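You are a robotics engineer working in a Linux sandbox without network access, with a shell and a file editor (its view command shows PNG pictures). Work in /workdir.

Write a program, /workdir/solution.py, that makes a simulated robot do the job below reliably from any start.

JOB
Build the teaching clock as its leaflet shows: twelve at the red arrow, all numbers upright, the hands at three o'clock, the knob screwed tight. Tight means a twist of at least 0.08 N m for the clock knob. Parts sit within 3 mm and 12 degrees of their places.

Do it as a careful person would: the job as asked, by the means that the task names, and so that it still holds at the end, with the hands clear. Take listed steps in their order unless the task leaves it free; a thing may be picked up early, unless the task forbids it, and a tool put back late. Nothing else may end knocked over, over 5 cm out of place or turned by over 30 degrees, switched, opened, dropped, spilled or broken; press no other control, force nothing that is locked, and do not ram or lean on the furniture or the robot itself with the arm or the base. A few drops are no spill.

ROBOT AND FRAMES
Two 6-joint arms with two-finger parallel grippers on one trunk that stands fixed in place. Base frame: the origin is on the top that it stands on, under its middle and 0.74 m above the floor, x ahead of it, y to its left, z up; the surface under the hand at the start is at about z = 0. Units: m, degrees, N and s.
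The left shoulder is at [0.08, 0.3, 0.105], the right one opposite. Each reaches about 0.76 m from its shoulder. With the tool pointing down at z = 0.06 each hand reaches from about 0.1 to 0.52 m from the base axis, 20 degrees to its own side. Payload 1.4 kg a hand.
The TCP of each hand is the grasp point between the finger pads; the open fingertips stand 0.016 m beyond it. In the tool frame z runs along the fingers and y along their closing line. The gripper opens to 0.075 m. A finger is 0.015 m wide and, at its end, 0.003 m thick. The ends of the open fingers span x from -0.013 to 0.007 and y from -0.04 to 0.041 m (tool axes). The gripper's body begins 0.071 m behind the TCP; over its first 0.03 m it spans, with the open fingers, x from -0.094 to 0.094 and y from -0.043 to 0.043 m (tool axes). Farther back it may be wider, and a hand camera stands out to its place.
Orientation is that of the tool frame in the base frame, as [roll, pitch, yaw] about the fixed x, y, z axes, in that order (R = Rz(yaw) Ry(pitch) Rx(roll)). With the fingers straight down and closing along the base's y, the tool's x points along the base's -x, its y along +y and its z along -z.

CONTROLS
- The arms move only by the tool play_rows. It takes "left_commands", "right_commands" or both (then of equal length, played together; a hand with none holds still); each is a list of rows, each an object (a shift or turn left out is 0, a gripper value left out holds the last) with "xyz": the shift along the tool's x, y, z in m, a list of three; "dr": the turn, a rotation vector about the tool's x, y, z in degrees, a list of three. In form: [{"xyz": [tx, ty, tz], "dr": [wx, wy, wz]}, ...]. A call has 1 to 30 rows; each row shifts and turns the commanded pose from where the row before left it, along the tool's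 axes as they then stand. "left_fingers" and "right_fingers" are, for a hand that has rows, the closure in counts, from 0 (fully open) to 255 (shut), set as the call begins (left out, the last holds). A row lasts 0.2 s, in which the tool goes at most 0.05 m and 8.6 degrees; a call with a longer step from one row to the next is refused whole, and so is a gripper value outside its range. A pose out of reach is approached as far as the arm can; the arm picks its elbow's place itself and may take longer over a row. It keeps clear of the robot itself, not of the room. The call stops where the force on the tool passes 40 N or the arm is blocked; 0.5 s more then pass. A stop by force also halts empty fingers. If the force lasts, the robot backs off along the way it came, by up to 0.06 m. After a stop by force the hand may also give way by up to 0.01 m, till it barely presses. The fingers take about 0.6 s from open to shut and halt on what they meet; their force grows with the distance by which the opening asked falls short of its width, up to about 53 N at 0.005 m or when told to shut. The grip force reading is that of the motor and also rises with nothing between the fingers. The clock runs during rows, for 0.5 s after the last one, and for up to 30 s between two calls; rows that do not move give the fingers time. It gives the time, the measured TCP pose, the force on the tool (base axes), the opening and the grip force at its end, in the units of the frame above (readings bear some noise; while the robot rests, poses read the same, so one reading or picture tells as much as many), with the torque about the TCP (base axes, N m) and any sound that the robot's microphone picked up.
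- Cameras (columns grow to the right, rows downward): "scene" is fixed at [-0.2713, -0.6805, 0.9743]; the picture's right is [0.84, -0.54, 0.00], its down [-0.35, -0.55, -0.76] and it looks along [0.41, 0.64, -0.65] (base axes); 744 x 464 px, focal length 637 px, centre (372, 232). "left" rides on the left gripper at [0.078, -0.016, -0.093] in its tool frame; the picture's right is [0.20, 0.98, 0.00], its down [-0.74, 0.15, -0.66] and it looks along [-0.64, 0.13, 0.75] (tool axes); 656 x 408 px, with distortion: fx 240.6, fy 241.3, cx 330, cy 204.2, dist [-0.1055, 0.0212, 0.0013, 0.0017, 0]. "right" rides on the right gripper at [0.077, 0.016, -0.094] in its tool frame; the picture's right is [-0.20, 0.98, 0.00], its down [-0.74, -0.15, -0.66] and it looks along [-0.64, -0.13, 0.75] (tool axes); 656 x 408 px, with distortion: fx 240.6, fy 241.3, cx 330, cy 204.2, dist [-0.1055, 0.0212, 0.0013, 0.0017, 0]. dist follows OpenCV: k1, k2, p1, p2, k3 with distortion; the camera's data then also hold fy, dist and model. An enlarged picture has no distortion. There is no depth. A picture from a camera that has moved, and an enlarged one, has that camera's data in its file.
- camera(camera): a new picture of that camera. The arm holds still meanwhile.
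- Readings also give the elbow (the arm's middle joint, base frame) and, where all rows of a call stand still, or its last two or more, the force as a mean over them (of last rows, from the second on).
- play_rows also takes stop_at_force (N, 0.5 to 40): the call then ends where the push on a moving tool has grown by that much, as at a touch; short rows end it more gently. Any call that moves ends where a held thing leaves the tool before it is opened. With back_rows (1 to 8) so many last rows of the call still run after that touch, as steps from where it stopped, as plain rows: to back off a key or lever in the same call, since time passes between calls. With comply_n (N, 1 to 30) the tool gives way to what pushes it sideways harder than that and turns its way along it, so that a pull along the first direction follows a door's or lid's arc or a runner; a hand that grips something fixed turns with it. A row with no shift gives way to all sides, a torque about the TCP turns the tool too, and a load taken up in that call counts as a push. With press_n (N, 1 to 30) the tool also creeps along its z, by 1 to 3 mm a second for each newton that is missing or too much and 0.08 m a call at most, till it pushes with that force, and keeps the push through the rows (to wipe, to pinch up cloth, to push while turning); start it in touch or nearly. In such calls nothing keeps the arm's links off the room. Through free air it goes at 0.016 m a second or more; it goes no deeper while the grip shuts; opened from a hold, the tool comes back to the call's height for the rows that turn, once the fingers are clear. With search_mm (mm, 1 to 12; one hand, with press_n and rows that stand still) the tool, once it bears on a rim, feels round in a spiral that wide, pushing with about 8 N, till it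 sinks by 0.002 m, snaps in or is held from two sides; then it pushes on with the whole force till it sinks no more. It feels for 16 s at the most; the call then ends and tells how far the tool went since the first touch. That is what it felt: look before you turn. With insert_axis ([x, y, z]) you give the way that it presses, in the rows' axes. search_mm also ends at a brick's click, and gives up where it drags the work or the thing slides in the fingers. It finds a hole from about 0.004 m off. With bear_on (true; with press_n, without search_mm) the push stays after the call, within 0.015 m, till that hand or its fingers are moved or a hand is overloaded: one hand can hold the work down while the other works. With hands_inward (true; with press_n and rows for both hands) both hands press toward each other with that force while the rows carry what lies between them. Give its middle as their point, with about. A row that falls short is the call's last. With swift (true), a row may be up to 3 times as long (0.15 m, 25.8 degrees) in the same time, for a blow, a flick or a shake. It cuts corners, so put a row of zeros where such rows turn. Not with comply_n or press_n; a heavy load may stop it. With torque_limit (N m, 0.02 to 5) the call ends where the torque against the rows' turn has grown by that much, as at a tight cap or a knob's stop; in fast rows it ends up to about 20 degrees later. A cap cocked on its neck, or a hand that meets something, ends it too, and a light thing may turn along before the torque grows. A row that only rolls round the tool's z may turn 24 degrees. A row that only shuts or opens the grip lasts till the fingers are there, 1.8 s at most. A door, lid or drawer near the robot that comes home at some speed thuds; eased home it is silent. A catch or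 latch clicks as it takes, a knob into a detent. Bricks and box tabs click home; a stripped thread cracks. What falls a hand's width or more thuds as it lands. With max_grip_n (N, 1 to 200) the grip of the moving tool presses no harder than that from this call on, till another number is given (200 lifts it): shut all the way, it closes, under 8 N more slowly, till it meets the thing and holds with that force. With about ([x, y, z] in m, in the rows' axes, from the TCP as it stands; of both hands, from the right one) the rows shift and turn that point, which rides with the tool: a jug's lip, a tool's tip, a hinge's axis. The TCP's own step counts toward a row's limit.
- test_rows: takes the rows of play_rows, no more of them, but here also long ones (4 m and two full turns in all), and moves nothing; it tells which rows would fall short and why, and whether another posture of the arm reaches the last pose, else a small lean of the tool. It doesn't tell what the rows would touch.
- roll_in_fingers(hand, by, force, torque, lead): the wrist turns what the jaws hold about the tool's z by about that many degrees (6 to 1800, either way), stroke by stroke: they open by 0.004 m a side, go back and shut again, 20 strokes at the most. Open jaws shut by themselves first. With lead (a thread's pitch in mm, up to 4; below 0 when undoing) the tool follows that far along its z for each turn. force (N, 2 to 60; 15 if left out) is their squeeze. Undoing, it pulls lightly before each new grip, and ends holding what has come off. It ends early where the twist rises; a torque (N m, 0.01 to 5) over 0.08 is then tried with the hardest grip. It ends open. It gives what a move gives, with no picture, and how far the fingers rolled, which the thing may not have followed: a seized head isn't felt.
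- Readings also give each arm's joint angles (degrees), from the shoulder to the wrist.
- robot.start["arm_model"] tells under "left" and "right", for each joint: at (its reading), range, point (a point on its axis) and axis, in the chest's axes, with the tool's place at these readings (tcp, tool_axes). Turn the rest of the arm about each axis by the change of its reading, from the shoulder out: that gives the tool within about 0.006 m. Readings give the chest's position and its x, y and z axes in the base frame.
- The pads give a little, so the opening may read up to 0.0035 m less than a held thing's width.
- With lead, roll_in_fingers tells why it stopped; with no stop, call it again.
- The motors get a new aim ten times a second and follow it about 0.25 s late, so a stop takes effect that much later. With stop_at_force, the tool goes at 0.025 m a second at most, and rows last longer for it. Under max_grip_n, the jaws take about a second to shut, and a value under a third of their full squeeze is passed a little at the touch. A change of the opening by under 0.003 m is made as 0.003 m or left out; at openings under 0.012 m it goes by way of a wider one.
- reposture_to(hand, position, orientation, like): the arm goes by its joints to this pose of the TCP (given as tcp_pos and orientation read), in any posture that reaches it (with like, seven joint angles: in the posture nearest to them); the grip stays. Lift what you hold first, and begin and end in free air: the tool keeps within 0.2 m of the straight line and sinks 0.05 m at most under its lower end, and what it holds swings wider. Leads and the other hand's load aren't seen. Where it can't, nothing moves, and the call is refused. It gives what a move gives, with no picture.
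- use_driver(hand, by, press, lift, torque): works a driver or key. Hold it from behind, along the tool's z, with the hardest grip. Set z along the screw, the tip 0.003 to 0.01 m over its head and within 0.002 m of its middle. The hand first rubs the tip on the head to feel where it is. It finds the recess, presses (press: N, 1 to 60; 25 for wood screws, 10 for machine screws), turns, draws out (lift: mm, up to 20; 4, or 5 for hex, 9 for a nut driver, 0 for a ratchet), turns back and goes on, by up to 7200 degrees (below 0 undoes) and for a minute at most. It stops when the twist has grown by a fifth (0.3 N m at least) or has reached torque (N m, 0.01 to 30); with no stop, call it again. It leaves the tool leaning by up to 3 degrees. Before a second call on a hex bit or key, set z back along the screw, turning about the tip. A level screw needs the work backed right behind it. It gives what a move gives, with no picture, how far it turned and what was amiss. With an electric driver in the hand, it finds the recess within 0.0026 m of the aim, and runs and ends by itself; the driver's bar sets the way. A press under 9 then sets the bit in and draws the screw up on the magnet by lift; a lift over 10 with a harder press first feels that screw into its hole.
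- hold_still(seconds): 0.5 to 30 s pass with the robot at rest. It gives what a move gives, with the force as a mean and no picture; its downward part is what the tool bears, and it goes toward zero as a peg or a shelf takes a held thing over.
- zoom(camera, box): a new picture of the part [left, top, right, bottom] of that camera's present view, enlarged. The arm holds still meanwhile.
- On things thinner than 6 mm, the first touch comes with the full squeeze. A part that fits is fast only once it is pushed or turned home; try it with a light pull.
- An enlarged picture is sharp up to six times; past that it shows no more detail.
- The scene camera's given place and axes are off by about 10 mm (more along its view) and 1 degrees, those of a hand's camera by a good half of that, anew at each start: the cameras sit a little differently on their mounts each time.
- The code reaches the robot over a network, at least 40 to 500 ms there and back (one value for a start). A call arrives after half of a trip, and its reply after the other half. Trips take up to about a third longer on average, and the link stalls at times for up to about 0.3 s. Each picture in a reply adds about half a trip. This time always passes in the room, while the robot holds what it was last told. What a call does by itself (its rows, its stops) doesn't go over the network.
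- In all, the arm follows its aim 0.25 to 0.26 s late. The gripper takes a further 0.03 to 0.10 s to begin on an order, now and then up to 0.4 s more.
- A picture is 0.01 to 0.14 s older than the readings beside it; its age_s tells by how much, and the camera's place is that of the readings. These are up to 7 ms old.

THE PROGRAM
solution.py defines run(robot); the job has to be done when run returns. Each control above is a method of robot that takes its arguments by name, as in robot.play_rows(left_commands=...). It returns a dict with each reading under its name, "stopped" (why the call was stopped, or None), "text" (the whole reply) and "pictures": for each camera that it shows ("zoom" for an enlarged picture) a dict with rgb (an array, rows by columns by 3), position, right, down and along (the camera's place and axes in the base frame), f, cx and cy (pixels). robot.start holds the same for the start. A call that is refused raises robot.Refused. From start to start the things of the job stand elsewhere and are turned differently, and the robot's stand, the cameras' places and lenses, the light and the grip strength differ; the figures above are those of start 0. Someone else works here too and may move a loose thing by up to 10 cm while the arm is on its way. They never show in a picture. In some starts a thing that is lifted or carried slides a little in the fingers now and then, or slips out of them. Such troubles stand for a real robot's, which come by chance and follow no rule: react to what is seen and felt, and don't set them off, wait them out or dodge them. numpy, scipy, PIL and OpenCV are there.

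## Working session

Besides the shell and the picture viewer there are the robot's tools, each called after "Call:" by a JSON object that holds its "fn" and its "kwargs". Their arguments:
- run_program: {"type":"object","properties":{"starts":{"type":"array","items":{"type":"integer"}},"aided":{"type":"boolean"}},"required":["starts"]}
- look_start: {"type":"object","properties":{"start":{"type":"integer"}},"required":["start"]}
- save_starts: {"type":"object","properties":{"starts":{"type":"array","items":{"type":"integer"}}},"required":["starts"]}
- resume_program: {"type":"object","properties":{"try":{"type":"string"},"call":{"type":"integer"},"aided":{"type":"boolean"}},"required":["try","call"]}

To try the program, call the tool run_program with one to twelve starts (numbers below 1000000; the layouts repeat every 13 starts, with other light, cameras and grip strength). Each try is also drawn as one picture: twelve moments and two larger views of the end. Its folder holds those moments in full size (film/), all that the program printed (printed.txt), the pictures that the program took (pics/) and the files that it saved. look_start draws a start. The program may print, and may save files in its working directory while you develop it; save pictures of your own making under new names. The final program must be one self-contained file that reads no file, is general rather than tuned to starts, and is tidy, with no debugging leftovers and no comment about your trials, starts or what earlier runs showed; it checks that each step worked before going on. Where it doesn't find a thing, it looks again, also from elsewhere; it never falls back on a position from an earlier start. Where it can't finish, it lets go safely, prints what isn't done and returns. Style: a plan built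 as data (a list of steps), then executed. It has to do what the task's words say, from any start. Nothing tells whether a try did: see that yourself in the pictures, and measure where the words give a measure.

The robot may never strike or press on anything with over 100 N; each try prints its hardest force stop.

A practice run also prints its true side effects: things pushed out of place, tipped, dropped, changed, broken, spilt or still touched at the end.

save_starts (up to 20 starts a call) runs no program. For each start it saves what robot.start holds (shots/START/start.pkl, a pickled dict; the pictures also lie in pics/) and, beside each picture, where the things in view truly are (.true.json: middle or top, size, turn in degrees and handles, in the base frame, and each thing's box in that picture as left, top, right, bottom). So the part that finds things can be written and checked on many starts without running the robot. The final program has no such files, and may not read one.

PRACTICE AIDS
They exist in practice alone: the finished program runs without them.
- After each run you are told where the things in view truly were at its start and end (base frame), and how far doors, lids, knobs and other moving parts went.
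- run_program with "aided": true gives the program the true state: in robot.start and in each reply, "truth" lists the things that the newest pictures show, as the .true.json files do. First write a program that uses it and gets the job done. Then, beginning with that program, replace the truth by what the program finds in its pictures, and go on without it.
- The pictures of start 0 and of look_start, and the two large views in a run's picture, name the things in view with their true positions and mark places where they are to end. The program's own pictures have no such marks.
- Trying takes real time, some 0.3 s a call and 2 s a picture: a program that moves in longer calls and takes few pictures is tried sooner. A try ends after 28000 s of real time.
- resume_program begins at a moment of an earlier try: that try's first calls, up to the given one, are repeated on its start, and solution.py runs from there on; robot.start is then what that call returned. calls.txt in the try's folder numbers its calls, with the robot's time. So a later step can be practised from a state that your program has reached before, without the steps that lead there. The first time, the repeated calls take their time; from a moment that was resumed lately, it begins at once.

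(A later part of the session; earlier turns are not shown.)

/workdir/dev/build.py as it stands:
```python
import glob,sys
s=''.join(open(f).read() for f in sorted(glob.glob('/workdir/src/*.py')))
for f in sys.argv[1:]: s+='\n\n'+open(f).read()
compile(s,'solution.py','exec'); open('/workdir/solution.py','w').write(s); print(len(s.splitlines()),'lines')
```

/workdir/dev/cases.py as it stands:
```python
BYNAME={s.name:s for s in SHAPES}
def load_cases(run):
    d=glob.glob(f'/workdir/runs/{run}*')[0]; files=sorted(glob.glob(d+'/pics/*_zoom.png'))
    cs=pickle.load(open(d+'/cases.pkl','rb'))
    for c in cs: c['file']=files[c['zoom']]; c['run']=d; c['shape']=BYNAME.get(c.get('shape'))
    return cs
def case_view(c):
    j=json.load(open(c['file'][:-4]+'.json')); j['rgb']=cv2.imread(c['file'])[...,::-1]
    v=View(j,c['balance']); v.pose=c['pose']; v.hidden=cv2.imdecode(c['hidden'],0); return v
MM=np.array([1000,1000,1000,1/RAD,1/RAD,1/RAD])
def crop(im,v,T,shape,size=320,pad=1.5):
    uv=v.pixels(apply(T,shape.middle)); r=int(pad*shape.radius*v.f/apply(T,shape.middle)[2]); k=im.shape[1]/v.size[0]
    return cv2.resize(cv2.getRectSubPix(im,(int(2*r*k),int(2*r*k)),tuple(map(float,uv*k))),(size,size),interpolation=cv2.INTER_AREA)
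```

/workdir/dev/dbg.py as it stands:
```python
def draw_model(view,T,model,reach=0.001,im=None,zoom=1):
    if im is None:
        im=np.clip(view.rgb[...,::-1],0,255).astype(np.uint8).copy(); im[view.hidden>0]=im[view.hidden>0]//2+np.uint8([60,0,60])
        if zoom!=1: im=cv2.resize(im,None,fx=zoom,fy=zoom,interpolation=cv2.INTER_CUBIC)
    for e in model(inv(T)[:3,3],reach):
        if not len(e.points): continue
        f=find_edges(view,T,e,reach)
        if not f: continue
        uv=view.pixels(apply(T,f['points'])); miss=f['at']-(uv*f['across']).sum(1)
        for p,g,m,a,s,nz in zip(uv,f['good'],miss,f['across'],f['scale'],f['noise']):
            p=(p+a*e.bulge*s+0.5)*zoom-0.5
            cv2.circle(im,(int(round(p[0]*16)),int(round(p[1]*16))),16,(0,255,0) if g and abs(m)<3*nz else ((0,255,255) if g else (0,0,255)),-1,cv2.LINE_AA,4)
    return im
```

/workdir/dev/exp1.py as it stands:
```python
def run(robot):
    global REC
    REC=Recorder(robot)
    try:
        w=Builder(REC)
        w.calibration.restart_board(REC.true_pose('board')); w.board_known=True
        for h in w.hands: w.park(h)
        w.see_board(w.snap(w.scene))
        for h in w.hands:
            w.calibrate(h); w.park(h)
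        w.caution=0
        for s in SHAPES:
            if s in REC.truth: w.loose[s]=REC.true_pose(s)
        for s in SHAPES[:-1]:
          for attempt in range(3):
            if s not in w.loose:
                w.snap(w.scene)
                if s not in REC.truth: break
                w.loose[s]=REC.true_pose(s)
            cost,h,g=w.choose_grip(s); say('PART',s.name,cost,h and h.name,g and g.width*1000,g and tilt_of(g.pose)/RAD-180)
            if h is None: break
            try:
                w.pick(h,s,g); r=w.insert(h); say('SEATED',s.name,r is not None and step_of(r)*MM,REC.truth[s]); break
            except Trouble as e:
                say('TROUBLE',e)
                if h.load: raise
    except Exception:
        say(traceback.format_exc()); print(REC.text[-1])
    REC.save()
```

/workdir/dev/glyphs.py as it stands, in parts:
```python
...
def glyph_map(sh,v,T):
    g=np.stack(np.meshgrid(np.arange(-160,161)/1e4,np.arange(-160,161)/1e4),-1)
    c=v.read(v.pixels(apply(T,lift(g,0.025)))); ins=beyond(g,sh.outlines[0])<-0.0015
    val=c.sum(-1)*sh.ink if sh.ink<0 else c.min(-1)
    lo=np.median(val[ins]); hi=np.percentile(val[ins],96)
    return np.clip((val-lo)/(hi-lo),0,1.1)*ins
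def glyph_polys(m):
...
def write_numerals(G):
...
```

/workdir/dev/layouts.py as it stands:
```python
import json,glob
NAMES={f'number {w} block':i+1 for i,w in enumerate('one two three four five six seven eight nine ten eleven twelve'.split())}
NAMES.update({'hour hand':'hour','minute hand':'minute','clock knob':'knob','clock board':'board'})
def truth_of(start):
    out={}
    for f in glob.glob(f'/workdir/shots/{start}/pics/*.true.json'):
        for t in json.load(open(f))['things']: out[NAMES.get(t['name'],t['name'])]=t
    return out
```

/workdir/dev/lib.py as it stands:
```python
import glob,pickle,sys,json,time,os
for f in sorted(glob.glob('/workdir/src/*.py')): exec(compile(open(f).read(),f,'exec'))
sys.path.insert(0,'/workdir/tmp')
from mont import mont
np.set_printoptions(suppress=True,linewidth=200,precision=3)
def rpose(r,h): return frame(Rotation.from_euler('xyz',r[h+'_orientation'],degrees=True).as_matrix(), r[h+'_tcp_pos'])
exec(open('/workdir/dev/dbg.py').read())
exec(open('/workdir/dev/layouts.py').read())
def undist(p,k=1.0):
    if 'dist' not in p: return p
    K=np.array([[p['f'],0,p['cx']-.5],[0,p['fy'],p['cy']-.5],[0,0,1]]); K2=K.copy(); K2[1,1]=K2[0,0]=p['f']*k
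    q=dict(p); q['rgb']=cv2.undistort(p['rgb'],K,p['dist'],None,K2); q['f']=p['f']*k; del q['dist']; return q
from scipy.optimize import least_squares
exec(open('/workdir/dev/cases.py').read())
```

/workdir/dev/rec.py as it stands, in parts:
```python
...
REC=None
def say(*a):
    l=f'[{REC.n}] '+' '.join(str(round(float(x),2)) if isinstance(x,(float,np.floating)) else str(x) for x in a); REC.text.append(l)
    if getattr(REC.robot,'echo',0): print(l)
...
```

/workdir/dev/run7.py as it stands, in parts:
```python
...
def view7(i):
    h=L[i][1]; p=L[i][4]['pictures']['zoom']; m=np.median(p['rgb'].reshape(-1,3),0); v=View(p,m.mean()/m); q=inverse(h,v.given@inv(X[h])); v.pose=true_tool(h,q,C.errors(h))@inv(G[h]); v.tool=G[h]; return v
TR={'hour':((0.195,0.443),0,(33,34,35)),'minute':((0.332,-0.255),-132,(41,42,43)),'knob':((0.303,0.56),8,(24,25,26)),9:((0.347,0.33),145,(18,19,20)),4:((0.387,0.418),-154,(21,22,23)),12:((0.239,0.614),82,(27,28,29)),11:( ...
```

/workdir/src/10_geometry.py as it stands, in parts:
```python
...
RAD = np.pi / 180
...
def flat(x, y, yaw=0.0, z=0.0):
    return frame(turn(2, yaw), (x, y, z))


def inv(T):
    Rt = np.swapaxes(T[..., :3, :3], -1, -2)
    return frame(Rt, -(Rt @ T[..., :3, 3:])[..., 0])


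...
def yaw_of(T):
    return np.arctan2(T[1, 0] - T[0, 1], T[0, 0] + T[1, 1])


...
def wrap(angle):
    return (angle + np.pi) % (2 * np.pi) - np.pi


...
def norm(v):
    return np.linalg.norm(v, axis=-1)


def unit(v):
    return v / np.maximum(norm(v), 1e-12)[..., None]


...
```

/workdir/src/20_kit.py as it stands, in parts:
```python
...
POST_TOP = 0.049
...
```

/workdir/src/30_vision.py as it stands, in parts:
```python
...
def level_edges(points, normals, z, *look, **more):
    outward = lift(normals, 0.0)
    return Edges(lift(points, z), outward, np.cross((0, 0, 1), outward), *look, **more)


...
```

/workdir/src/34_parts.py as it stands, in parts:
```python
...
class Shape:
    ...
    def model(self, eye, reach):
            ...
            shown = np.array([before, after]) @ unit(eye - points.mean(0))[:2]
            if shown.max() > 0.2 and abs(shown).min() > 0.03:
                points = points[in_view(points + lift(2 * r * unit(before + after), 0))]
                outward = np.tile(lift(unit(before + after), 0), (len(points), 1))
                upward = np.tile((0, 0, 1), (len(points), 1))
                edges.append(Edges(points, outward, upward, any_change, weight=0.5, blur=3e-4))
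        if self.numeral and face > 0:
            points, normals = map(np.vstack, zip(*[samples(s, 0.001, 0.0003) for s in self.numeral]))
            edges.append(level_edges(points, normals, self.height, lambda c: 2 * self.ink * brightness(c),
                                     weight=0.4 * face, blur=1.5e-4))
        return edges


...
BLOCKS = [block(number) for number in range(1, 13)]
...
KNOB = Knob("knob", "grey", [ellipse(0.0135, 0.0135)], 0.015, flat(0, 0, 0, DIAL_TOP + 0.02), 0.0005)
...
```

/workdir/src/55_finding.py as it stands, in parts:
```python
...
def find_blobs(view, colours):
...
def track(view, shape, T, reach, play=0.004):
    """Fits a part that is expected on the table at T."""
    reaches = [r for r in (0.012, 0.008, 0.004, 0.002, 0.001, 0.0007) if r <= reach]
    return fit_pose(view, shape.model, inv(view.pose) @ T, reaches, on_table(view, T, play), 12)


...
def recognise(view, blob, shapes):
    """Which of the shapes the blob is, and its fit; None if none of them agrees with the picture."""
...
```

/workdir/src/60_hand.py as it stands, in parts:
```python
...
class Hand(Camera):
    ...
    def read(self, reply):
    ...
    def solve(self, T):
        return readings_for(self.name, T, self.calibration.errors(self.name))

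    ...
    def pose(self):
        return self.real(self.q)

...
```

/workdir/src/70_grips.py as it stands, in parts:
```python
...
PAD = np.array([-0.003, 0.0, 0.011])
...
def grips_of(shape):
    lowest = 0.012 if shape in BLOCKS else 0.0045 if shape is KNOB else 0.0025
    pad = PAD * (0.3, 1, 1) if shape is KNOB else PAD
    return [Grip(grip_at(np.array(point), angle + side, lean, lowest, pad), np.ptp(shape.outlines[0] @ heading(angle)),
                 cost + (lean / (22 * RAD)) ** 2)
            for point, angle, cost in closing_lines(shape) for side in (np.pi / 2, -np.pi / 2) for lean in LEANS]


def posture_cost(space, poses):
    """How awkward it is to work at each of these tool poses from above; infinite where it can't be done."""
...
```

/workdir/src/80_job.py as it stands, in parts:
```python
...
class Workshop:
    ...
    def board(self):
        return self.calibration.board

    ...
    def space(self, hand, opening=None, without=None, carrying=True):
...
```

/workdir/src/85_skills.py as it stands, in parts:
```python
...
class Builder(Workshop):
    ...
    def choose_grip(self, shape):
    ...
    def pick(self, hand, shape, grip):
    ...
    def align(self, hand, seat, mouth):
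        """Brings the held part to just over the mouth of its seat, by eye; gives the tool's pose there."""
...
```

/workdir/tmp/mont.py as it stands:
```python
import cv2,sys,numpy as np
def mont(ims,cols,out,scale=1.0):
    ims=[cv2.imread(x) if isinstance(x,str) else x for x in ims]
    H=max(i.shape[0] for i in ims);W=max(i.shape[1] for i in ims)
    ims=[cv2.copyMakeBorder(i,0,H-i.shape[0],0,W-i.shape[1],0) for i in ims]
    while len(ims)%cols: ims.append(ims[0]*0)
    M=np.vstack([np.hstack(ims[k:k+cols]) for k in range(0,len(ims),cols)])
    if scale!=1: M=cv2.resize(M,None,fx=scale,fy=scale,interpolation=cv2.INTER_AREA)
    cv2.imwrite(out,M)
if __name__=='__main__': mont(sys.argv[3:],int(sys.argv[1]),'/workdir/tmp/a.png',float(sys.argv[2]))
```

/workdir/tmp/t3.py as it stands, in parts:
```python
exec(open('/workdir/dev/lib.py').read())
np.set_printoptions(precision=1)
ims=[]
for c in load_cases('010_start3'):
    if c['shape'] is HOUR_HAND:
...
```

View /workdir/tmp/a.png

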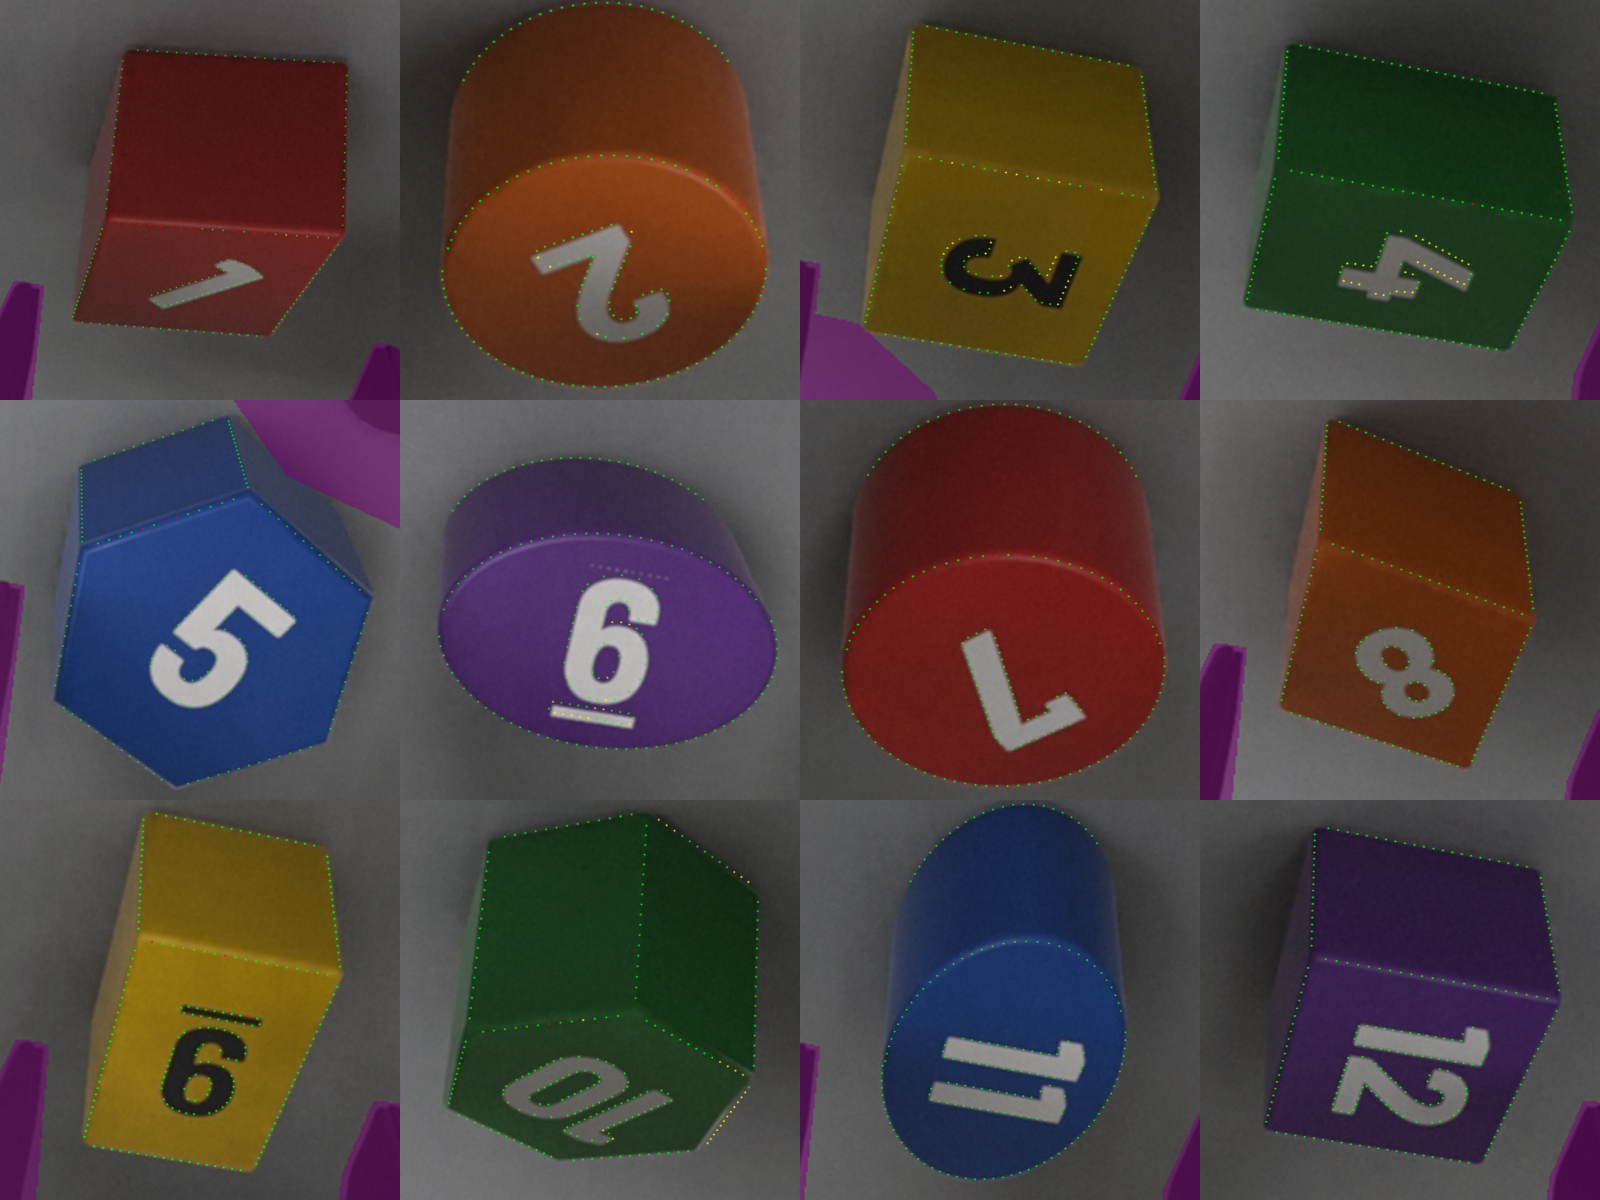

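```bash
cd /workdir; cat > tmp/t4.py <<'E'
exec(open('/workdir/dev/lib.py').read()); exec(open('/workdir/dev/glyphs.py').read()); exec(open('/workdir/dev/run7.py').read())
np.set_printoptions(precision=1)
views={s:[] for s in BLOCKS}
truth=truth_of(3)
for c in load_cases('010_start3'):
    s=c['shape']
    if c['kind']=='part' and s in BLOCKS:
        n=BLOCKS.index(s)+1; v=case_view(c); y=(truth[n]['yaw']-0.2)*RAD; f=track(v,s,flat(*c['T'][:2,3],y),0.012); views[s].append((v,v.pose@f.pose,y))
for n,(p,y,idx) in TR.items():
    if isinstance(n,int):
        for i in idx:
            v=view7(i); s=BLOCKS[n-1]; b=sorted(find_blobs(v,[s.colour]),key=lambda b:norm(b.middle[:2]-p))[0]; r=recognise(v,b,[s]); 
            if r: views[s].append((v,v.pose@r[2].pose,(y+0)*RAD))
G={}; ims=[]
for n,s in enumerate(BLOCKS,1):
    bare=copy.copy(s); bare.numeral=[]; ms=[]; info=[]
    for v,T,y in views[s]:
        f=track(v,bare,T,0.002)
        if f.support<0.85: continue
        P=f.pose; dy=wrap(y-yaw_of(v.pose@P))
        if s.is_round: P=P@flat(0,0,dy)
        m=glyph_map(s,v,P); m*=np.abs(np.arange(-160,161))[:,None]<(118 if n in(6,9) else 105); m[160+105:]=0; yy,xx=np.nonzero(m>0.5)
        el=unit(inv(P)[:3,3])[2]
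        info.append((round(el,2),round(dy/RAD,1),round(xx.mean()-160),round(yy.mean()-160)))
        if el>0.6: ms.append((m,np.array([xx.mean(),yy.mean()]),el))
    if not ms: print(n,'none',info); G[n]=[np.int32(np.round(p*1e4)) for p in s.numeral]; continue
    c=np.median([x[1] for x in ms],0); best=max(ms,key=lambda x:x[2]); m=np.mean([ndimage.shift(x[0],(c-x[1])[::-1],order=1) for x in ms],0)
    G[n]=glyph_polys(m); a=np.vstack(G[n]); print(n,a.min(0),a.max(0),len(G[n]),info)
    im=np.zeros((321,321),np.uint8); cv2.fillPoly(im,[np.int32(p+160) for p in G[n]],255); ims.append(np.dstack([im[::-1],np.uint8(np.clip(m,0,1)*255)[::-1],im[::-1]])[30:-30,30:-30])
mont(ims,6,'tmp/a.png'); pickle.dump(G,open('tmp/glyphs3.pkl','wb'))
E
python tmp/t4.py | sed 's/np.float64//g'
```

```text
1 [-32 -74] [27 87] 1 [((0.66), (-0.6), 10, 14), ((0.6), (-0.1), 11, 15), ((0.9), (-0.4), 7, 17), ((0.93), (0.1), 6, 13)]
2 [-50 -67] [51 91] 1 [((0.8), (2.2), 2, 7), ((0.78), (2.4), 2, 8), ((0.85), (-1.3), -5, 2), ((0.93), (2.1), 1, 8)]
3 [-47 -73] [47 84] 1 [((0.82), (-0.0), 7, 12), ((0.79), (-0.5), 6, 13), ((0.92), (-0.9), 2, 8), ((0.92), (-0.8), 5, 8), ((0.92), (-0.6), 0, 9)]
4 [-60 -72] [53 89] 1 [((0.83), (-0.2), 6, 3), ((0.79), (-0.6), 7, 4), ((0.98), (-0.1), -3, 2), ((0.87), (-0.2), -3, -2), ((0.93), (-0.1), -4, 5)]
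5 [-46 -73] [51 86] 1 [((0.95), (-0.6), 0, 9), ((0.92), (-0.1), 0, 8), ((0.93), (-0.7), 0, 11), ((0.93), (-0.6), -3, 14), ((0.91), (-0.4), 0, 9)]
6 [-50 -97] [49 87] 3 [((0.95), (-0.1), -1, -6), ((0.92), (-0.1), -1, -7), ((0.92), (-0.2), -4, -1), ((0.91), (-0.7), -6, -4), ((0.92), (-0.5), -2, -1)]
7 [-48 -70] [52 93] 1 [((0.82), (1.2), 6, 29), ((0.77), (-0.4), 5, 29)]
8 [-46 -66] [48 93] 3 [((0.82), (0.5), 1, 13), ((0.8), (0.4), 1, 14)]
9 [-50 -95] [47 86] 3 [((0.82), (-0.6), -2, 0), ((0.78), (-0.9), -3, -2), ((0.98), (-0.7), -2, -5), ((0.88), (-0.8), 1, -5), ((0.93), (-0.5), -3, -1)]
10 [-87 -68] [83 89] 3 [((0.67), (0.0), -2, 15), ((0.6), (0.4), -4, 16), ((0.92), (-0.2), 6, 12), ((0.93), (-0.4), 4, 14), ((0.91), (0.1), 6, 9)]
11 [-67 -71] [64 89] 2 [((0.84), (-0.5), 9, 16), ((0.79), (-0.2), 9, 16), ((0.97), (-84.9), 8, 15), ((0.86), (-85.0), 7, 18), ((0.93), (-84.5), 6, 12)]
12 [-86 -69] [87 89] 2 [((0.79), (-0.6), 5, 12), ((0.78), (-0.9), 6, 11), ((0.94), (-0.9), 5, 10), ((0.93), (-0.8), 5, 11), ((0.93), (-0.2), 3, 6)]
```

View /workdir/tmp/a.png

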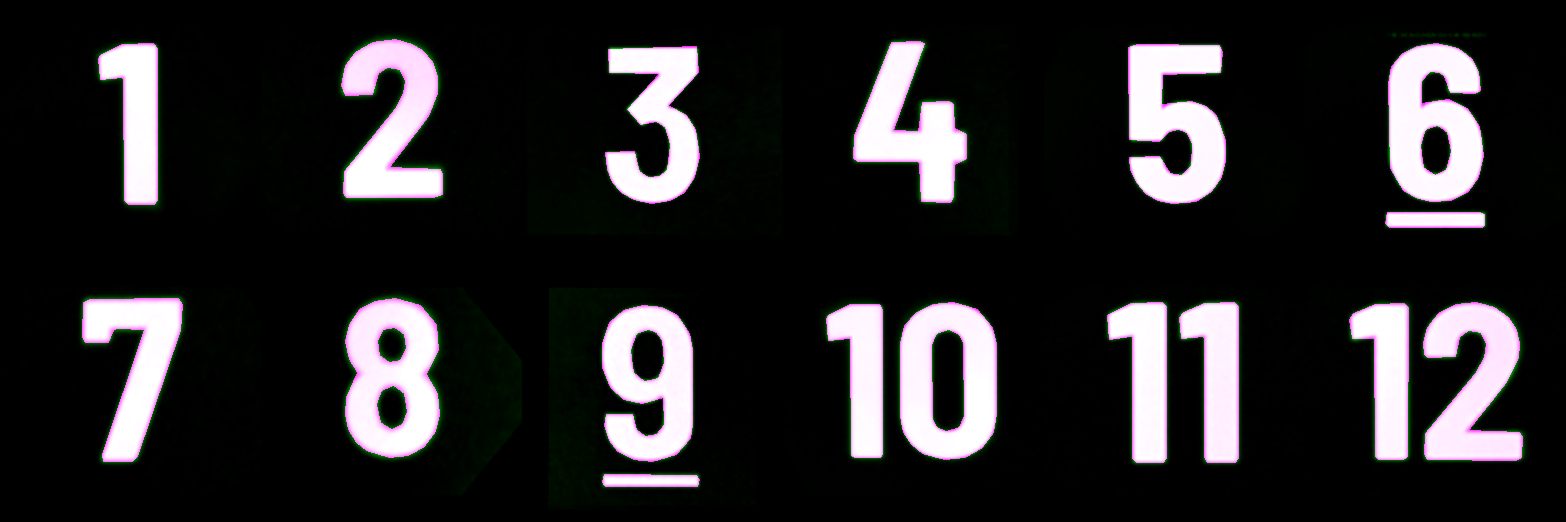

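```bash
cd /workdir; cat >> tmp/t4.py <<'E'
rows=[];rhs=[]
for n,s in enumerate(BLOCKS,1):
    bare=copy.copy(s); bare.numeral=[]; A=[];B=[]
    for v,T,y in views[s]:
        f=track(v,bare,T,0.002)
        if f.support<0.85: continue
        P=f.pose
        if s.is_round: P=P@flat(0,0,wrap(y-yaw_of(v.pose@P)))
        m=glyph_map(s,v,P); m*=np.abs(np.arange(-160,161))[:,None]<(118 if n in(6,9) else 105); m[160+100:]=0; yy,xx=np.nonzero(m>0.5); e=inv(P)[:3,3]-(0,0,0.025)
        A.append(e[:2]/e[2]); B.append(np.array([xx.mean(),yy.mean()])/10)
    A=np.array(A)-np.mean(A,0); B=np.array(B)-np.mean(B,0); rows+=list(A.ravel()); rhs+=list(B.ravel())
rows=np.array(rows); rhs=np.array(rhs); k=rows@rhs/(rows@rows); print('dz mm',-k,np.std(rhs),np.std(rhs-k*rows))
for n in G:
    digit=np.vstack([p for p in G[n] if p[:,1].max()>-60]); mid=(digit.min(0)+digit.max(0))/2
    G[n]=[np.int32(np.round(p-mid+(-1,9))) for p in G[n]]
write_numerals(G)
E
python tmp/t4.py | tail -1
```

```text
dz mm 0.5115864843780255 0.23716162827739606 0.10045875307788123
```

```bash
cd /workdir; python - <<'E'
p='src/34_parts.py'; s=open(p).read()
s=s.replace("level_edges(points, normals, self.height, lambda c: 2 * self.ink","level_edges(points, normals, self.height + 0.0005, lambda c: 2 * self.ink"); open(p,'w').write(s)
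p='src/70_grips.py'; s=open(p).read()
s=s.replace("pad = PAD * (0.3, 1, 1) if shape is KNOB else PAD","pad = PAD * (0, 1, 1) if shape is KNOB else PAD")
s=s.replace("cost + (lean / (22 * RAD)) ** 2)","cost + (lean / (22 * RAD)) ** 2 + 100 * (shape is KNOB and lean != 0))"); open(p,'w').write(s)
p='dev/exp1.py'; s=open(p).read()
s=s.replace('''    except Exception:
''','''        s=KNOB; cost,h,g=w.choose_grip(s); say('PART',s.name,cost,h.name); w.pick(h,s,g)
        turns=np.array([w.board@s.seat@flat(0,0,a)@inv(h.load[1]) for a in np.arange(24)*15*RAD])
        cost=posture_cost(w.space(h,0.04,carrying=False),turns)+abs(np.nan_to_num(h.solve(turns)[:,5]))
        seat=s.seat@flat(0,0,cost.argmin()*15*RAD)
        goal=w.align(h,seat,POST_TOP-seat[2,3])
        pickle.dump(dict(mean=w.calibration.mean,spread=w.calibration.spread,side=h.name,grips=[x.grip for x in w.hands],mounts=[x.mount for x in w.hands],aims=[x.aim for x in w.hands],bal=[x.balance for x in w.hands],held=h.load[1],goal=goal,seat=seat,n=REC.n,start=robot.start),open('state.pkl','wb'))
    except Exception:
''')
open(p,'w').write(s)
E
python dev/build.py dev/rec.py dev/exp1.py
```

```text
1984 lines
```

Call:
{"fn": "run_program", "kwargs": {"starts": [3,11], "aided": true}}

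```text
start 3: the program ran to its end; ended at 374 s after 284 calls; force stops 0; side effects: ck minute is still touched; picture: runs/011_start3/film.png
truly, at the start (base frame, m): clock board middle [0.348, 0.153, 0.025], turned -71.0 degrees; number one block middle [0.35, -0.167, 0.013], turned 32.0 degrees; number two block middle [0.503, 0.379, 0.013], turned 62.0 degrees; number three block middle [0.146, -0.125, 0.013], turned -118.0 degrees; number four block middle [0.4, 0.374, 0.013], turned -76.0 degrees; number five block middle [0.11, 0.186, 0.013], turned 49.0 degrees; number six block middle [0.108, 0.051, 0.013], turned 69.0 degrees; number seven block middle [0.461, 0.524, 0.013], turned 18.0 degrees; number eight block middle [0.322, -0.058, 0.013], turned -173.0 degrees; number nine block middle [0.258, 0.422, 0.013], turned -54.0 degrees; number ten block middle [0.437, -0.114, 0.013], turned 178.0 degrees; number eleven block middle [0.306, 0.492, 0.013], turned -4.0 degrees; number twelve block middle [0.247, 0.613, 0.013], turned 98.0 degrees; hour hand middle [0.118, 0.407, 0.005], turned -105.0 degrees; minute hand middle [0.246, -0.132, 0.005], turned -68.0 degrees; clock knob middle [0.301, 0.351, 0.008], turned -59.0 degrees
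truly, at the end (base frame, m): clock board middle [0.348, 0.153, 0.025], turned -71.0 degrees; number one block middle [0.442, 0.135, 0.022], turned -71.0 degrees; number two block middle [0.419, 0.09, 0.022], turned -71.0 degrees; number three block middle [0.378, 0.063, 0.022], turned -71.0 degrees; number four block middle [0.33, 0.059, 0.022], turned -72.0 degrees; number five block middle [0.285, 0.082, 0.022], turned -71.0 degrees; number six block middle [0.258, 0.122, 0.022], turned -71.0 degrees; number seven block middle [0.256, 0.171, 0.022], turned -71.0 degrees; number eight block middle [0.277, 0.216, 0.022], turned -72.0 degrees; number nine block middle [0.317, 0.243, 0.022], turned -73.0 degrees; number ten block middle [0.367, 0.246, 0.022], turned -71.0 degrees; number eleven block middle [0.411, 0.224, 0.022], turned -73.0 degrees; number twelve block middle [0.438, 0.184, 0.022], turned -72.0 degrees; hour hand middle [0.118, 0.413, 0.005], turned -99.0 degrees; minute hand middle [0.373, 0.157, 0.069], turned -74.0 degrees; clock knob middle [0.301, 0.351, 0.008], turned -59.0 degrees
 held [ -5.3   1.7  22.1  -5.1  -2.4 102. ] open 23.9
[275] see_board left sup 0.92 273 surprise 0.38 board [337.3 151.2 -71.4]
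[275] sight_seat [-0.8  1.  23.5  0.6  0.8  0. ] F [ 0.4 -0.7 -2.1]
[276] STOPPED stopped in row 11 (left hand): the force on the tool changed by as much as was asked; the commanded pose now lies on the row's line, as far along as the tool got
[276] glide left miss [-0.5  0.5 14.9] [-0.3  0.   0.3] F [-4.   2.2  1.1]
[277] see_load sup 0.75 held [ -5.4   1.7  22.   -5.3  -2.2 102.1] open 23.9
[277] see_board left sup 0.94 269 surprise 0.25 board [337.4 151.2 -71.4]
[277] sight_seat [-0.8 -0.6 13.8 -0.2 -0.1  0.3] F [-4.   2.2  1.1]
[278] glide left miss [ 1.  -2.1 -3.3] [-0.  -0.  -0.2] F [-0.3  1.2 -1.9]
[279] glide left miss [ 1.  -1.5 -2.2] [-0.1 -0.1 -0.1] F [ 0.4 -0.1 -1.5]
[280] see_load sup 0.81 held [ -5.4   1.6  22.1  -5.1  -2.4 102.1] open 23.9
[280] see_board left sup 0.94 277 surprise 1.71 board [337.5 151.6 -71.4]
[280] sight_seat [ 2.2  0.1 23.4  0.  -0.1 -0.3] F [ 0.4 -0.1 -1.5]
[281] STOPPED stopped in row 11 (left hand): the force on the tool changed by as much as was asked; the commanded pose now lies on the row's line, as far along as the tool got
[281] glide left miss [-0.5 -0.5 14.4] [-0.   0.  -0.2] F [-3.6  2.5  1.2]
[282] see_load sup 0.77 held [ -5.4   1.8  22.   -5.3  -2.2 102.1] open 23.9
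[282] see_board left sup 0.95 269 surprise 0.43 board [337.4 151.4 -71.4]
[282] sight_seat [-0.9 -0.2 13.6 -0.1  0.3 -0.1] F [-3.6  2.5  1.2]
[283] glide left miss [ 1.3 -0.1 -2.9] [ 0.2 -0.3 -0.2] F [-2.4  0.8 -1.8]
[284] glide left miss [ 1.8 -0.3 -1.7] [ 0.2 -0.3 -0.2] F [-2.1  1.9 -0.9]
[284] TROUBLE the minute hand does not go into its place
[284] Traceback (most recent call last):
  File "solution.py", line 1972, in run
    w.pick(h,s,g); r=w.insert(h); say('SEATED',s.name,r is not None and step_of(r)*MM,REC.truth[s]); break
                     ~~~~~~~~^^^
  File "solution.py", line 1868, in insert
    raise Trouble(f"the {shape.name} does not go into its place")
<run_path>.Trouble: the minute hand does not go into its place

[284] Traceback (most recent call last):
  File "solution.py", line 1972, in run
    w.pick(h,s,g); r=w.insert(h); say('SEATED',s.name,r is not None and step_of(r)*MM,REC.truth[s]); break
                     ~~~~~~~~^^^
  File "solution.py", line 1868, in insert
    raise Trouble(f"the {shape.name} does not go into its place")
<run_path>.Trouble: the minute hand does not go into its place

start 11: the program ran to its end; ended at 360 s after 275 calls; force stops 0; side effects: ck knob is still touched; picture: runs/011_start11/film.png
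truly, at the start (base frame, m): clock board middle [0.302, 0.157, 0.025], turned -97.0 degrees; number one block middle [0.166, -0.042, 0.013], turned 64.0 degrees; number two block middle [0.41, 0.548, 0.013], turned 119.0 degrees; number three block middle [0.33, -0.093, 0.013], turned 15.0 degrees; number four block middle [0.361, 0.496, 0.013], turned -86.0 degrees; number five block middle [0.251, -0.094, 0.013], turned -77.0 degrees; number six block middle [0.494, -0.185, 0.013], turned -11.0 degrees; number seven block middle [0.492, 0.434, 0.013], turned 153.0 degrees; number eight block middle [0.112, -0.125, 0.013], turned -81.0 degrees; number nine block middle [0.508, 0.326, 0.013], turned 66.0 degrees; number ten block middle [0.528, -0.08, 0.013], turned -126.0 degrees; number eleven block middle [0.38, 0.359, 0.013], turned 71.0 degrees; number twelve block middle [0.084, 0.546, 0.013], turned -156.0 degrees; hour hand middle [0.159, 0.53, 0.005], turned -178.0 degrees; minute hand middle [0.217, -0.173, 0.005], turned -109.0 degrees; clock knob middle [0.258, 0.455, 0.008], turned -87.0 degrees
truly, at the end (base frame, m): clock board middle [0.302, 0.157, 0.025], turned -97.0 degrees; number one block middle [0.377, 0.099, 0.022], turned -98.0 degrees; number two block middle [0.338, 0.069, 0.022], turned -96.0 degrees; number three block middle [0.289, 0.063, 0.022], turned -97.0 degrees; number four block middle [0.243, 0.081, 0.022], turned -98.0 degrees; number five block middle [0.214, 0.12, 0.022], turned -97.0 degrees; number six block middle [0.494, -0.185, 0.013], turned -11.0 degrees; number seven block middle [0.226, 0.214, 0.022], turned -97.0 degrees; number eight block middle [0.264, 0.245, 0.022], turned -97.0 degrees; number nine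 block middle [0.314, 0.251, 0.022], turned -98.0 degrees; number ten block middle [0.528, -0.08, 0.013], turned -126.0 degrees; number eleven block middle [0.389, 0.193, 0.022], turned -98.0 degrees; number twelve block middle [0.396, 0.144, 0.022], turned -97.0 degrees; hour hand middle [0.299, 0.141, 0.024], turned 173.0 degrees; minute hand middle [0.328, 0.153, 0.032], turned -97.0 degrees; clock knob middle [0.301, 0.157, 0.064], turned -156.0 degrees
  0.1 20.1 15.3 15.6 88.3] open 24.8
[254] glide left miss [ 0.2  0.8 -2.7] [ 0.2 -0.1 -0.1] F [-0.3  3.6 -3. ]
[255] follow left 2 q [ 33.  -9. 118.  49.  98.  26.] miss [-0.6 -0.1 -0.2]
[256] see_load sup 0.9 held [-0.6  0.1 20.1 15.3 15.7 88.2] open 24.8
[256] see_board left sup 0.94 277 surprise 0.56 board [296.1 162.  -96.7]
[256] sight_seat [-0.4 -0.6 47.7 -0.2  0.2  0.2] F [ 1.3 -0.9  1. ]
[257] glide left miss [-0.3  0.8  0.8] [0.3 0.1 0.1] F [-0.9  0.4  1.4]
[258] see_load sup 0.93 held [-0.7  0.1 20.1 15.3 15.6 88.2] open 24.8
[258] see_board left sup 0.94 251 surprise 0.66 board [296.2 162.  -96.7]
[258] sight_seat [-0.1 -0.7 26.9 -0.1  0.1  0. ] F [-0.9  0.4  1.4]
[259] glide left miss [1.2 0.2 0.3] [ 0.  -0.4  0.1] F [-4.2  1.   2.3]
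[260] see_load sup 0.86 held [-0.7  0.3 20.  15.1 15.7 88. ] open 24.8
[260] see_board left sup 0.93 221 surprise 0.49 board [296.2 162.6 -96.6]
[260] sight_seat [-0.1  1.1 -0.9  0.6  0.1  0.2] F [-4.2  1.   2.3]
[262] glide left miss [ 0.1 -0.1 -0.9] [-0.   0.  -0.1] F [ 0.2  0.2 -3. ]
[263] see_board left sup 0.94 245 surprise 1.4 board [296.2 162.5 -96.6]
[263] SEATED minute hand [-0.1  1.7 -0.4 -3.8 -0.7 -0.8] {'name': 'minute hand', 'centre': [0.328, 0.153, 0.032], 'size': [0.026, 0.078, 0.01], 'yaw': -97.0, 'tilt': 8, 'foot_top_z': [0.022, 0.043]}
[263] PART knob 0.44 left
[264] follow left 3 q [-37.   6. 114.  57.  90.  -3.] miss [-0.4 -0.4 -0.4]
[265] see_part knob True [ 250.2  459.2    1.1   -0.1    0.  -112. ] [0.258, 0.455, 0.008] -87.0
[266] glide left miss [-0.7 -0.7 -0.1] [-0.   0.   0.2] F [ 0.4 -0.4  0.9]
[267] see_part knob True [ 249.8  460.6    0.6   -0.    -0.  -101. ] [0.258, 0.455, 0.008] -87.0
[268] glide left miss [0.4 0.2 0.4] [-0.   0.   0.2] F [ 0.4 -0.4  1. ]
[270] see_load sup 0.84 held [  0.1   0.2  21.1  -0.1   0.2 121.2] open 26.0
[271] glide left miss [ 0.4  0.3 -0.7] [-0.  0.  0.] F [-0.8 -1.3 -1.7]
[272] follow left 3 q [32. 10. 99. 68. 89. -3.] miss [-0.1  0.   1.3]
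[273] see_load sup 0.63 held [  0.1   0.3  21.1  -0.2   0.4 121.2] open 26.0
[273] see_board left sup 0.95 284 surprise 1.22 board [296.5 162.3 -96.6]
[273] sight_seat [ -0.4  -0.7  39.3   0.1  -0.  -59.9] F [0.4 0.1 2.2]
[274] glide left miss [-0.4  0.1  1.1] [-0.1  0.  -0. ] F [-0.1 -0.6  1.3]
[275] see_load sup 0.73 held [  0.1   0.2  21.1  -0.    0.2 121.2] open 26.0
[275] see_board left sup 0.91 278 surprise 0.5 board [296.5 162.2 -96.6]
[275] sight_seat [  0.1  -0.1  16.7   0.   -0.3 -59.9] F [-0.1 -0.6  1.3]
```

```bash
cd /workdir; sed -n '/PART hour/,$p' runs/011_start3/trace.txt | cut -c1-190 | head -48; echo; grep -E "PART|SEATED|STOP|TEXT|TROUBLE" runs/011_start11/trace.txt | cut -c1-260;  cat > tmp/t3.py <<'E'
exec(open('/workdir/dev/lib.py').read())
ims=[]
for run,ns in (('011_start3',(275,277)),('011_start11',(260,263,275))):
  seen=set()
  for c in load_cases(run):
    if c['n'] in ns and c['n'] not in seen: seen.add(c['n']); ims.append(cv2.imread(c['file']))
ims.append(cv2.imread(sorted(glob.glob('runs/011_start11/film/*'))[-1])); print(sorted(glob.glob('runs/011_start11/film/*')))
mont(ims,2,'tmp/a.png')
E
python tmp/t3.py
```

```text
[237] PART hour hand 3.92 left 25.6 -10.0
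[238] follow left 3 q [-45. -23. 140.  66.  98. -44.] miss [-2.6 -0.   2.3]
[239] see_part hour hand True [  90.2  410.6    1.     0.2   -0.4 -105.2] [0.118, 0.407, 0.005] -105.0
[240] TEXT left hand out of reach, approached as far as the arm can: row 1 (row 1: the arm would meet the robot's body; short by 0.011 m and 0.0 degrees)
[240] glide left miss [ 8.4  0.1 27.2] [-0.1 -0.  -0.1] F [ 1.5 -0.2  1.1]
[241] glide left miss [ 8.   1.5 20.4] [-0.1 -0.1  0.1] F [ 0.2 -1.  -0.1]
[242] glide left miss [ 6.2  0.8 15.9] [-0.2 -0.2  0. ] F [ 0.2 -0.1  2.5]
[243] see_part hour hand True [  90.9  410.9   -0.8    0.5   -0.6 -105.3] [0.118, 0.407, 0.005] -105.0
[244] glide left miss [ 5.8  0.4 11.7] [0.  0.2 0. ] F [-0.9  0.2  1.9]
[245] glide left miss [5.5 0.3 9.3] [0.  0.2 0. ] F [-0.7  0.2  2.2]
[246] glide left miss [5.4 0.3 9.3] [0.  0.2 0. ] F [0.4 0.9 1.8]
[249] glide left miss [ 3.9 -0.1  4.7] [ 0.  -0.  -0.2] F [-0.6  1.8 -2.3]
[249] TROUBLE the fingers missed the hour hand
[249] PART hour hand inf None None None
[249] PART minute hand 1.38 left 25.6 -10.0
[250] follow left 3 q [62. 46. 57. 74. 81. 93.] miss [-0.7  1.3  4.8]
[251] see_part minute hand True [ 211.7 -143.2   -1.4    0.5   -0.3  -68. ] [0.246, -0.132, 0.005] -68.0
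[252] glide left miss [2.4 0.6 2.8] [ 0.2 -0.1 -0. ] F [ 2.4 -4.   0.6]
[253] glide left miss [2.1 0.1 2.4] [ 0.2 -0.1 -0.1] F [-0.8  2.4 -0.3]
[254] glide left miss [1.  0.1 1.8] [ 0.2 -0.1 -0.1] F [ 1.5 -1.9  0.3]
[255] see_part minute hand True [ 211.1 -142.8   -2.4    0.8   -0.4  -68.3] [0.246, -0.132, 0.005] -68.0
[256] glide left miss [1.4 0.5 1.3] [ 0.1 -0.1  0.2] F [ 3.4 -4.8  4.3]
[257] glide left miss [1.4 0.5 1. ] [0.1 0.  0.2] F [-1.7  4.4  0.7]
[259] see_load sup 0.89 held [-3.8  0.6 21.  -9.5 -8.2 96.9] open 24.6
[260] glide left miss [ 2.1  0.3 -1.4] [0.1 0.1 0.3] F [-1.   2.8 -1.9]
[261] follow left 3 q [19. 23. 86. 76. 83. 45.] miss [ 0.6  0.7 -1.3]
[262] see_load sup 0.82 held [-4.9  1.4 22.9 -8.5 -6.5 99.6] open 24.4
[262] see_board left sup 0.95 298 surprise 6.22 board [337.9 152.4 -71.2]
[262] sight_seat [-1.8  2.9 43.6 -1.7  0.1 -2.7] F [ 4.5 -1.6  1.4]
[263] glide left miss [ 0.9 -0.8  0.9] [-0.2  0.5 -0. ] F [ 3.3 -0.7  0.7]
[264] see_load sup 0.79 held [-5.   1.4 22.8 -8.5 -6.5 99.7] open 24.4
[264] see_board left sup 0.95 283 surprise 4.77 board [337.7 152.2 -71.2]
[264] sight_seat [ 0.5  0.7 26.7 -0.5  0.1 -0.1] F [ 3.3 -0.7  0.7]
[265] STOPPED stopped in row 11 (left hand): the force on the tool changed by as much as was asked; the commanded pose now lies on the row's line, as far along as the tool got
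[265] glide left miss [-2.2 -0.4 14.9] [-0.6  0.2 -0.1] F [-2.2  1.2 -0.9]
[266] see_load sup 0.77 held [ -5.3   1.5  22.1  -4.8  -2.8 101.9] open 23.9
[266] see_board left sup 0.96 279 surprise 1.3 board [337.1 151.4 -71.4]
[266] sight_seat [-0.4 -2.2 14.4 -4.9 -1.  -2.1] F [-2.2  1.2 -0.9]
[267] glide left miss [ 2.2 -0.3 -2.1] [ 0.2 -0.2 -0.2] F [-2.5  0.6 -0.3]
[268] glide left miss [ 1.6  0.6 -1.9] [ 0.2 -0.2 -0.1] F [ 4.8 -1.6  0.1]
[269] see_load sup 0.81 held [ -5.3   1.6  22.1  -4.9  -2.7 101.9] open 23.9
[269] see_board left sup 0.93 280 surprise 2.07 board [337.1 151.8 -71.3]
[269] sight_seat [ 0.2  1.6 24.4 -4.3 -0.3 -2.2] F [ 4.8 -1.6  0.1]
[270] glide left miss [ 1.8 -0.1 -0.4] [0.3 0.  0.1] F [ 5.6 -1.8  1. ]
[271] see_load sup 0.75 held [ -5.3   1.7  22.1  -5.   -2.5 101.8] open 23.9
[271] see_board left sup 0.91 273 surprise 0.53 board [337.3 151.7 -71.3]
[271] sight_seat [-0.8  1.1 25.5 -0.2  0.7  0.2] F [ 5.6 -1.8  1. ]
[272] glide left miss [1.8 1.8 1.1] [ 1.1 -0.3  0.1] F [2.3 0.2 3.9]

[29] PART block 1 0.82 left 27.14 -10.0
[47] SEATED block 1 [-0.6  0.2 -2.3  0.7  0.5 -0.2] {'name': 'number one block', 'centre': [0.377, 0.099, 0.022], 'size': [0.035, 0.043, 0.025], 'yaw': -98.0, 'tilt': 0, 'foot_top_z': [0.009, 0.034]}
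[47] PART block 2 0.82 left 33.0 -10.0
[65] SEATED block 2 [ 0.8 -0.7 -1.8 -0.1 -0.  -0.3] {'name': 'number two block', 'centre': [0.338, 0.069, 0.022], 'size': [0.033, 0.033, 0.025], 'yaw': -96.0, 'tilt': 0, 'foot_top_z': [0.009, 0.034]}
[65] PART block 3 0.82 right 29.0 -10.0
[95] SEATED block 3 [-0.5 -1.  -0.4  0.5  0.  -0.1] {'name': 'number three block', 'centre': [0.289, 0.063, 0.022], 'size': [0.029, 0.029, 0.025], 'yaw': -97.0, 'tilt': 0, 'foot_top_z': [0.009, 0.034]}
[95] PART block 4 0.82 left 24.0 -10.0
[113] SEATED block 4 [ 0.5 -0.  -1.3  0.8 -1.4 -0.9] {'name': 'number four block', 'centre': [0.243, 0.081, 0.022], 'size': [0.024, 0.036, 0.025], 'yaw': -98.0, 'tilt': 0, 'foot_top_z': [0.009, 0.034]}
[113] PART block 5 0.82 left 31.18 -10.0
[130] SEATED block 5 [-0.   0.  -1.2 -0.4 -0.4 -0.3] {'name': 'number five block', 'centre': [0.214, 0.12, 0.022], 'size': [0.036, 0.031, 0.025], 'yaw': -97.0, 'tilt': 0, 'foot_top_z': [0.009, 0.034]}
[130] PART block 6 inf None None None
[130] PART block 7 0.82 left 33.0 -10.0
[147] SEATED block 7 [-0.2 -0.1 -1.8  0.4  0.   0.4] {'name': 'number seven block', 'centre': [0.226, 0.214, 0.022], 'size': [0.033, 0.033, 0.025], 'yaw': -97.0, 'tilt': 0, 'foot_top_z': [0.009, 0.034]}
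[147] PART block 8 0.82 left 27.14 -10.0
[164] SEATED block 8 [ 0.4 -0.3 -2.  -0.2 -0.5 -0.2] {'name': 'number eight block', 'centre': [0.264, 0.245, 0.022], 'size': [0.035, 0.043, 0.025], 'yaw': -97.0, 'tilt': 0, 'foot_top_z': [0.009, 0.034]}
[164] PART block 9 1.0 left 36.0 -10.0
[181] SEATED block 9 [-0.2  0.7 -1.6  0.6 -0.6 -0.3] {'name': 'number nine block', 'centre': [0.314, 0.251, 0.022], 'size': [0.024, 0.036, 0.025], 'yaw': -98.0, 'tilt': 0, 'foot_top_z': [0.009, 0.034]}
[181] PART block 10 4.06 left 31.18 -42.0
[185] TROUBLE the block 10 is not where it was
[186] PART block 10 4.06 left 31.18 -42.0
[190] TROUBLE the block 10 is not where it was
[191] PART block 10 4.06 left 31.18 -42.0
[195] TROUBLE the block 10 is not where it was
[195] PART block 11 0.82 left 27.0 -10.0
[212] SEATED block 11 [ 0.4 -0.  -1.4 -0.  -0.4 -0.2] {'name': 'number eleven block', 'centre': [0.389, 0.193, 0.022], 'size': [0.039, 0.027, 0.025], 'yaw': -98.0, 'tilt': 0, 'foot_top_z': [0.009, 0.034]}
[212] PART block 12 0.89 left 29.0 0.0
[229] SEATED block 12 [ 0.3  0.9 -1.5  0.9 -0.3  0. ] {'name': 'number twelve block', 'centre': [0.396, 0.144, 0.022], 'size': [0.029, 0.029, 0.025], 'yaw': -97.0, 'tilt': 0, 'foot_top_z': [0.009, 0.034]}
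[229] PART hour hand 1.98 left 25.6 -10.0
[246] SEATED hour hand [ 0.   0.4  0.8 -1.2 -0.3  0.1] {'name': 'hour hand', 'centre': [0.299, 0.141, 0.024], 'size': [0.026, 0.057, 0.01], 'yaw': 173.0, 'tilt': 0, 'foot_top_z': [0.019, 0.029]}
[246] PART minute hand 2.12 left 25.6 -20.0
[263] SEATED minute hand [-0.1  1.7 -0.4 -3.8 -0.7 -0.8] {'name': 'minute hand', 'centre': [0.328, 0.153, 0.032], 'size': [0.026, 0.078, 0.01], 'yaw': -97.0, 'tilt': 8, 'foot_top_z': [0.022, 0.043]}
[263] PART knob 0.44 left
['runs/011_start11/film/00_0s.png', 'runs/011_start11/film/01_26s.png', 'runs/011_start11/film/02_57s.png', 'runs/011_start11/film/03_78s.png', 'runs/011_start11/film/04_96s.png', 'runs/011_start11/film/05_114s.png', 'runs/011_start11/film/06_144s.png', 'runs/011_start11/film/07_171s.png', 'runs/011_start11/film/08_202s.png', 'runs/011_start11/film/09_245s.png', 'runs/011_start11/film/10_308s.png', 'runs/011_start11/film/11_360s.png']
```

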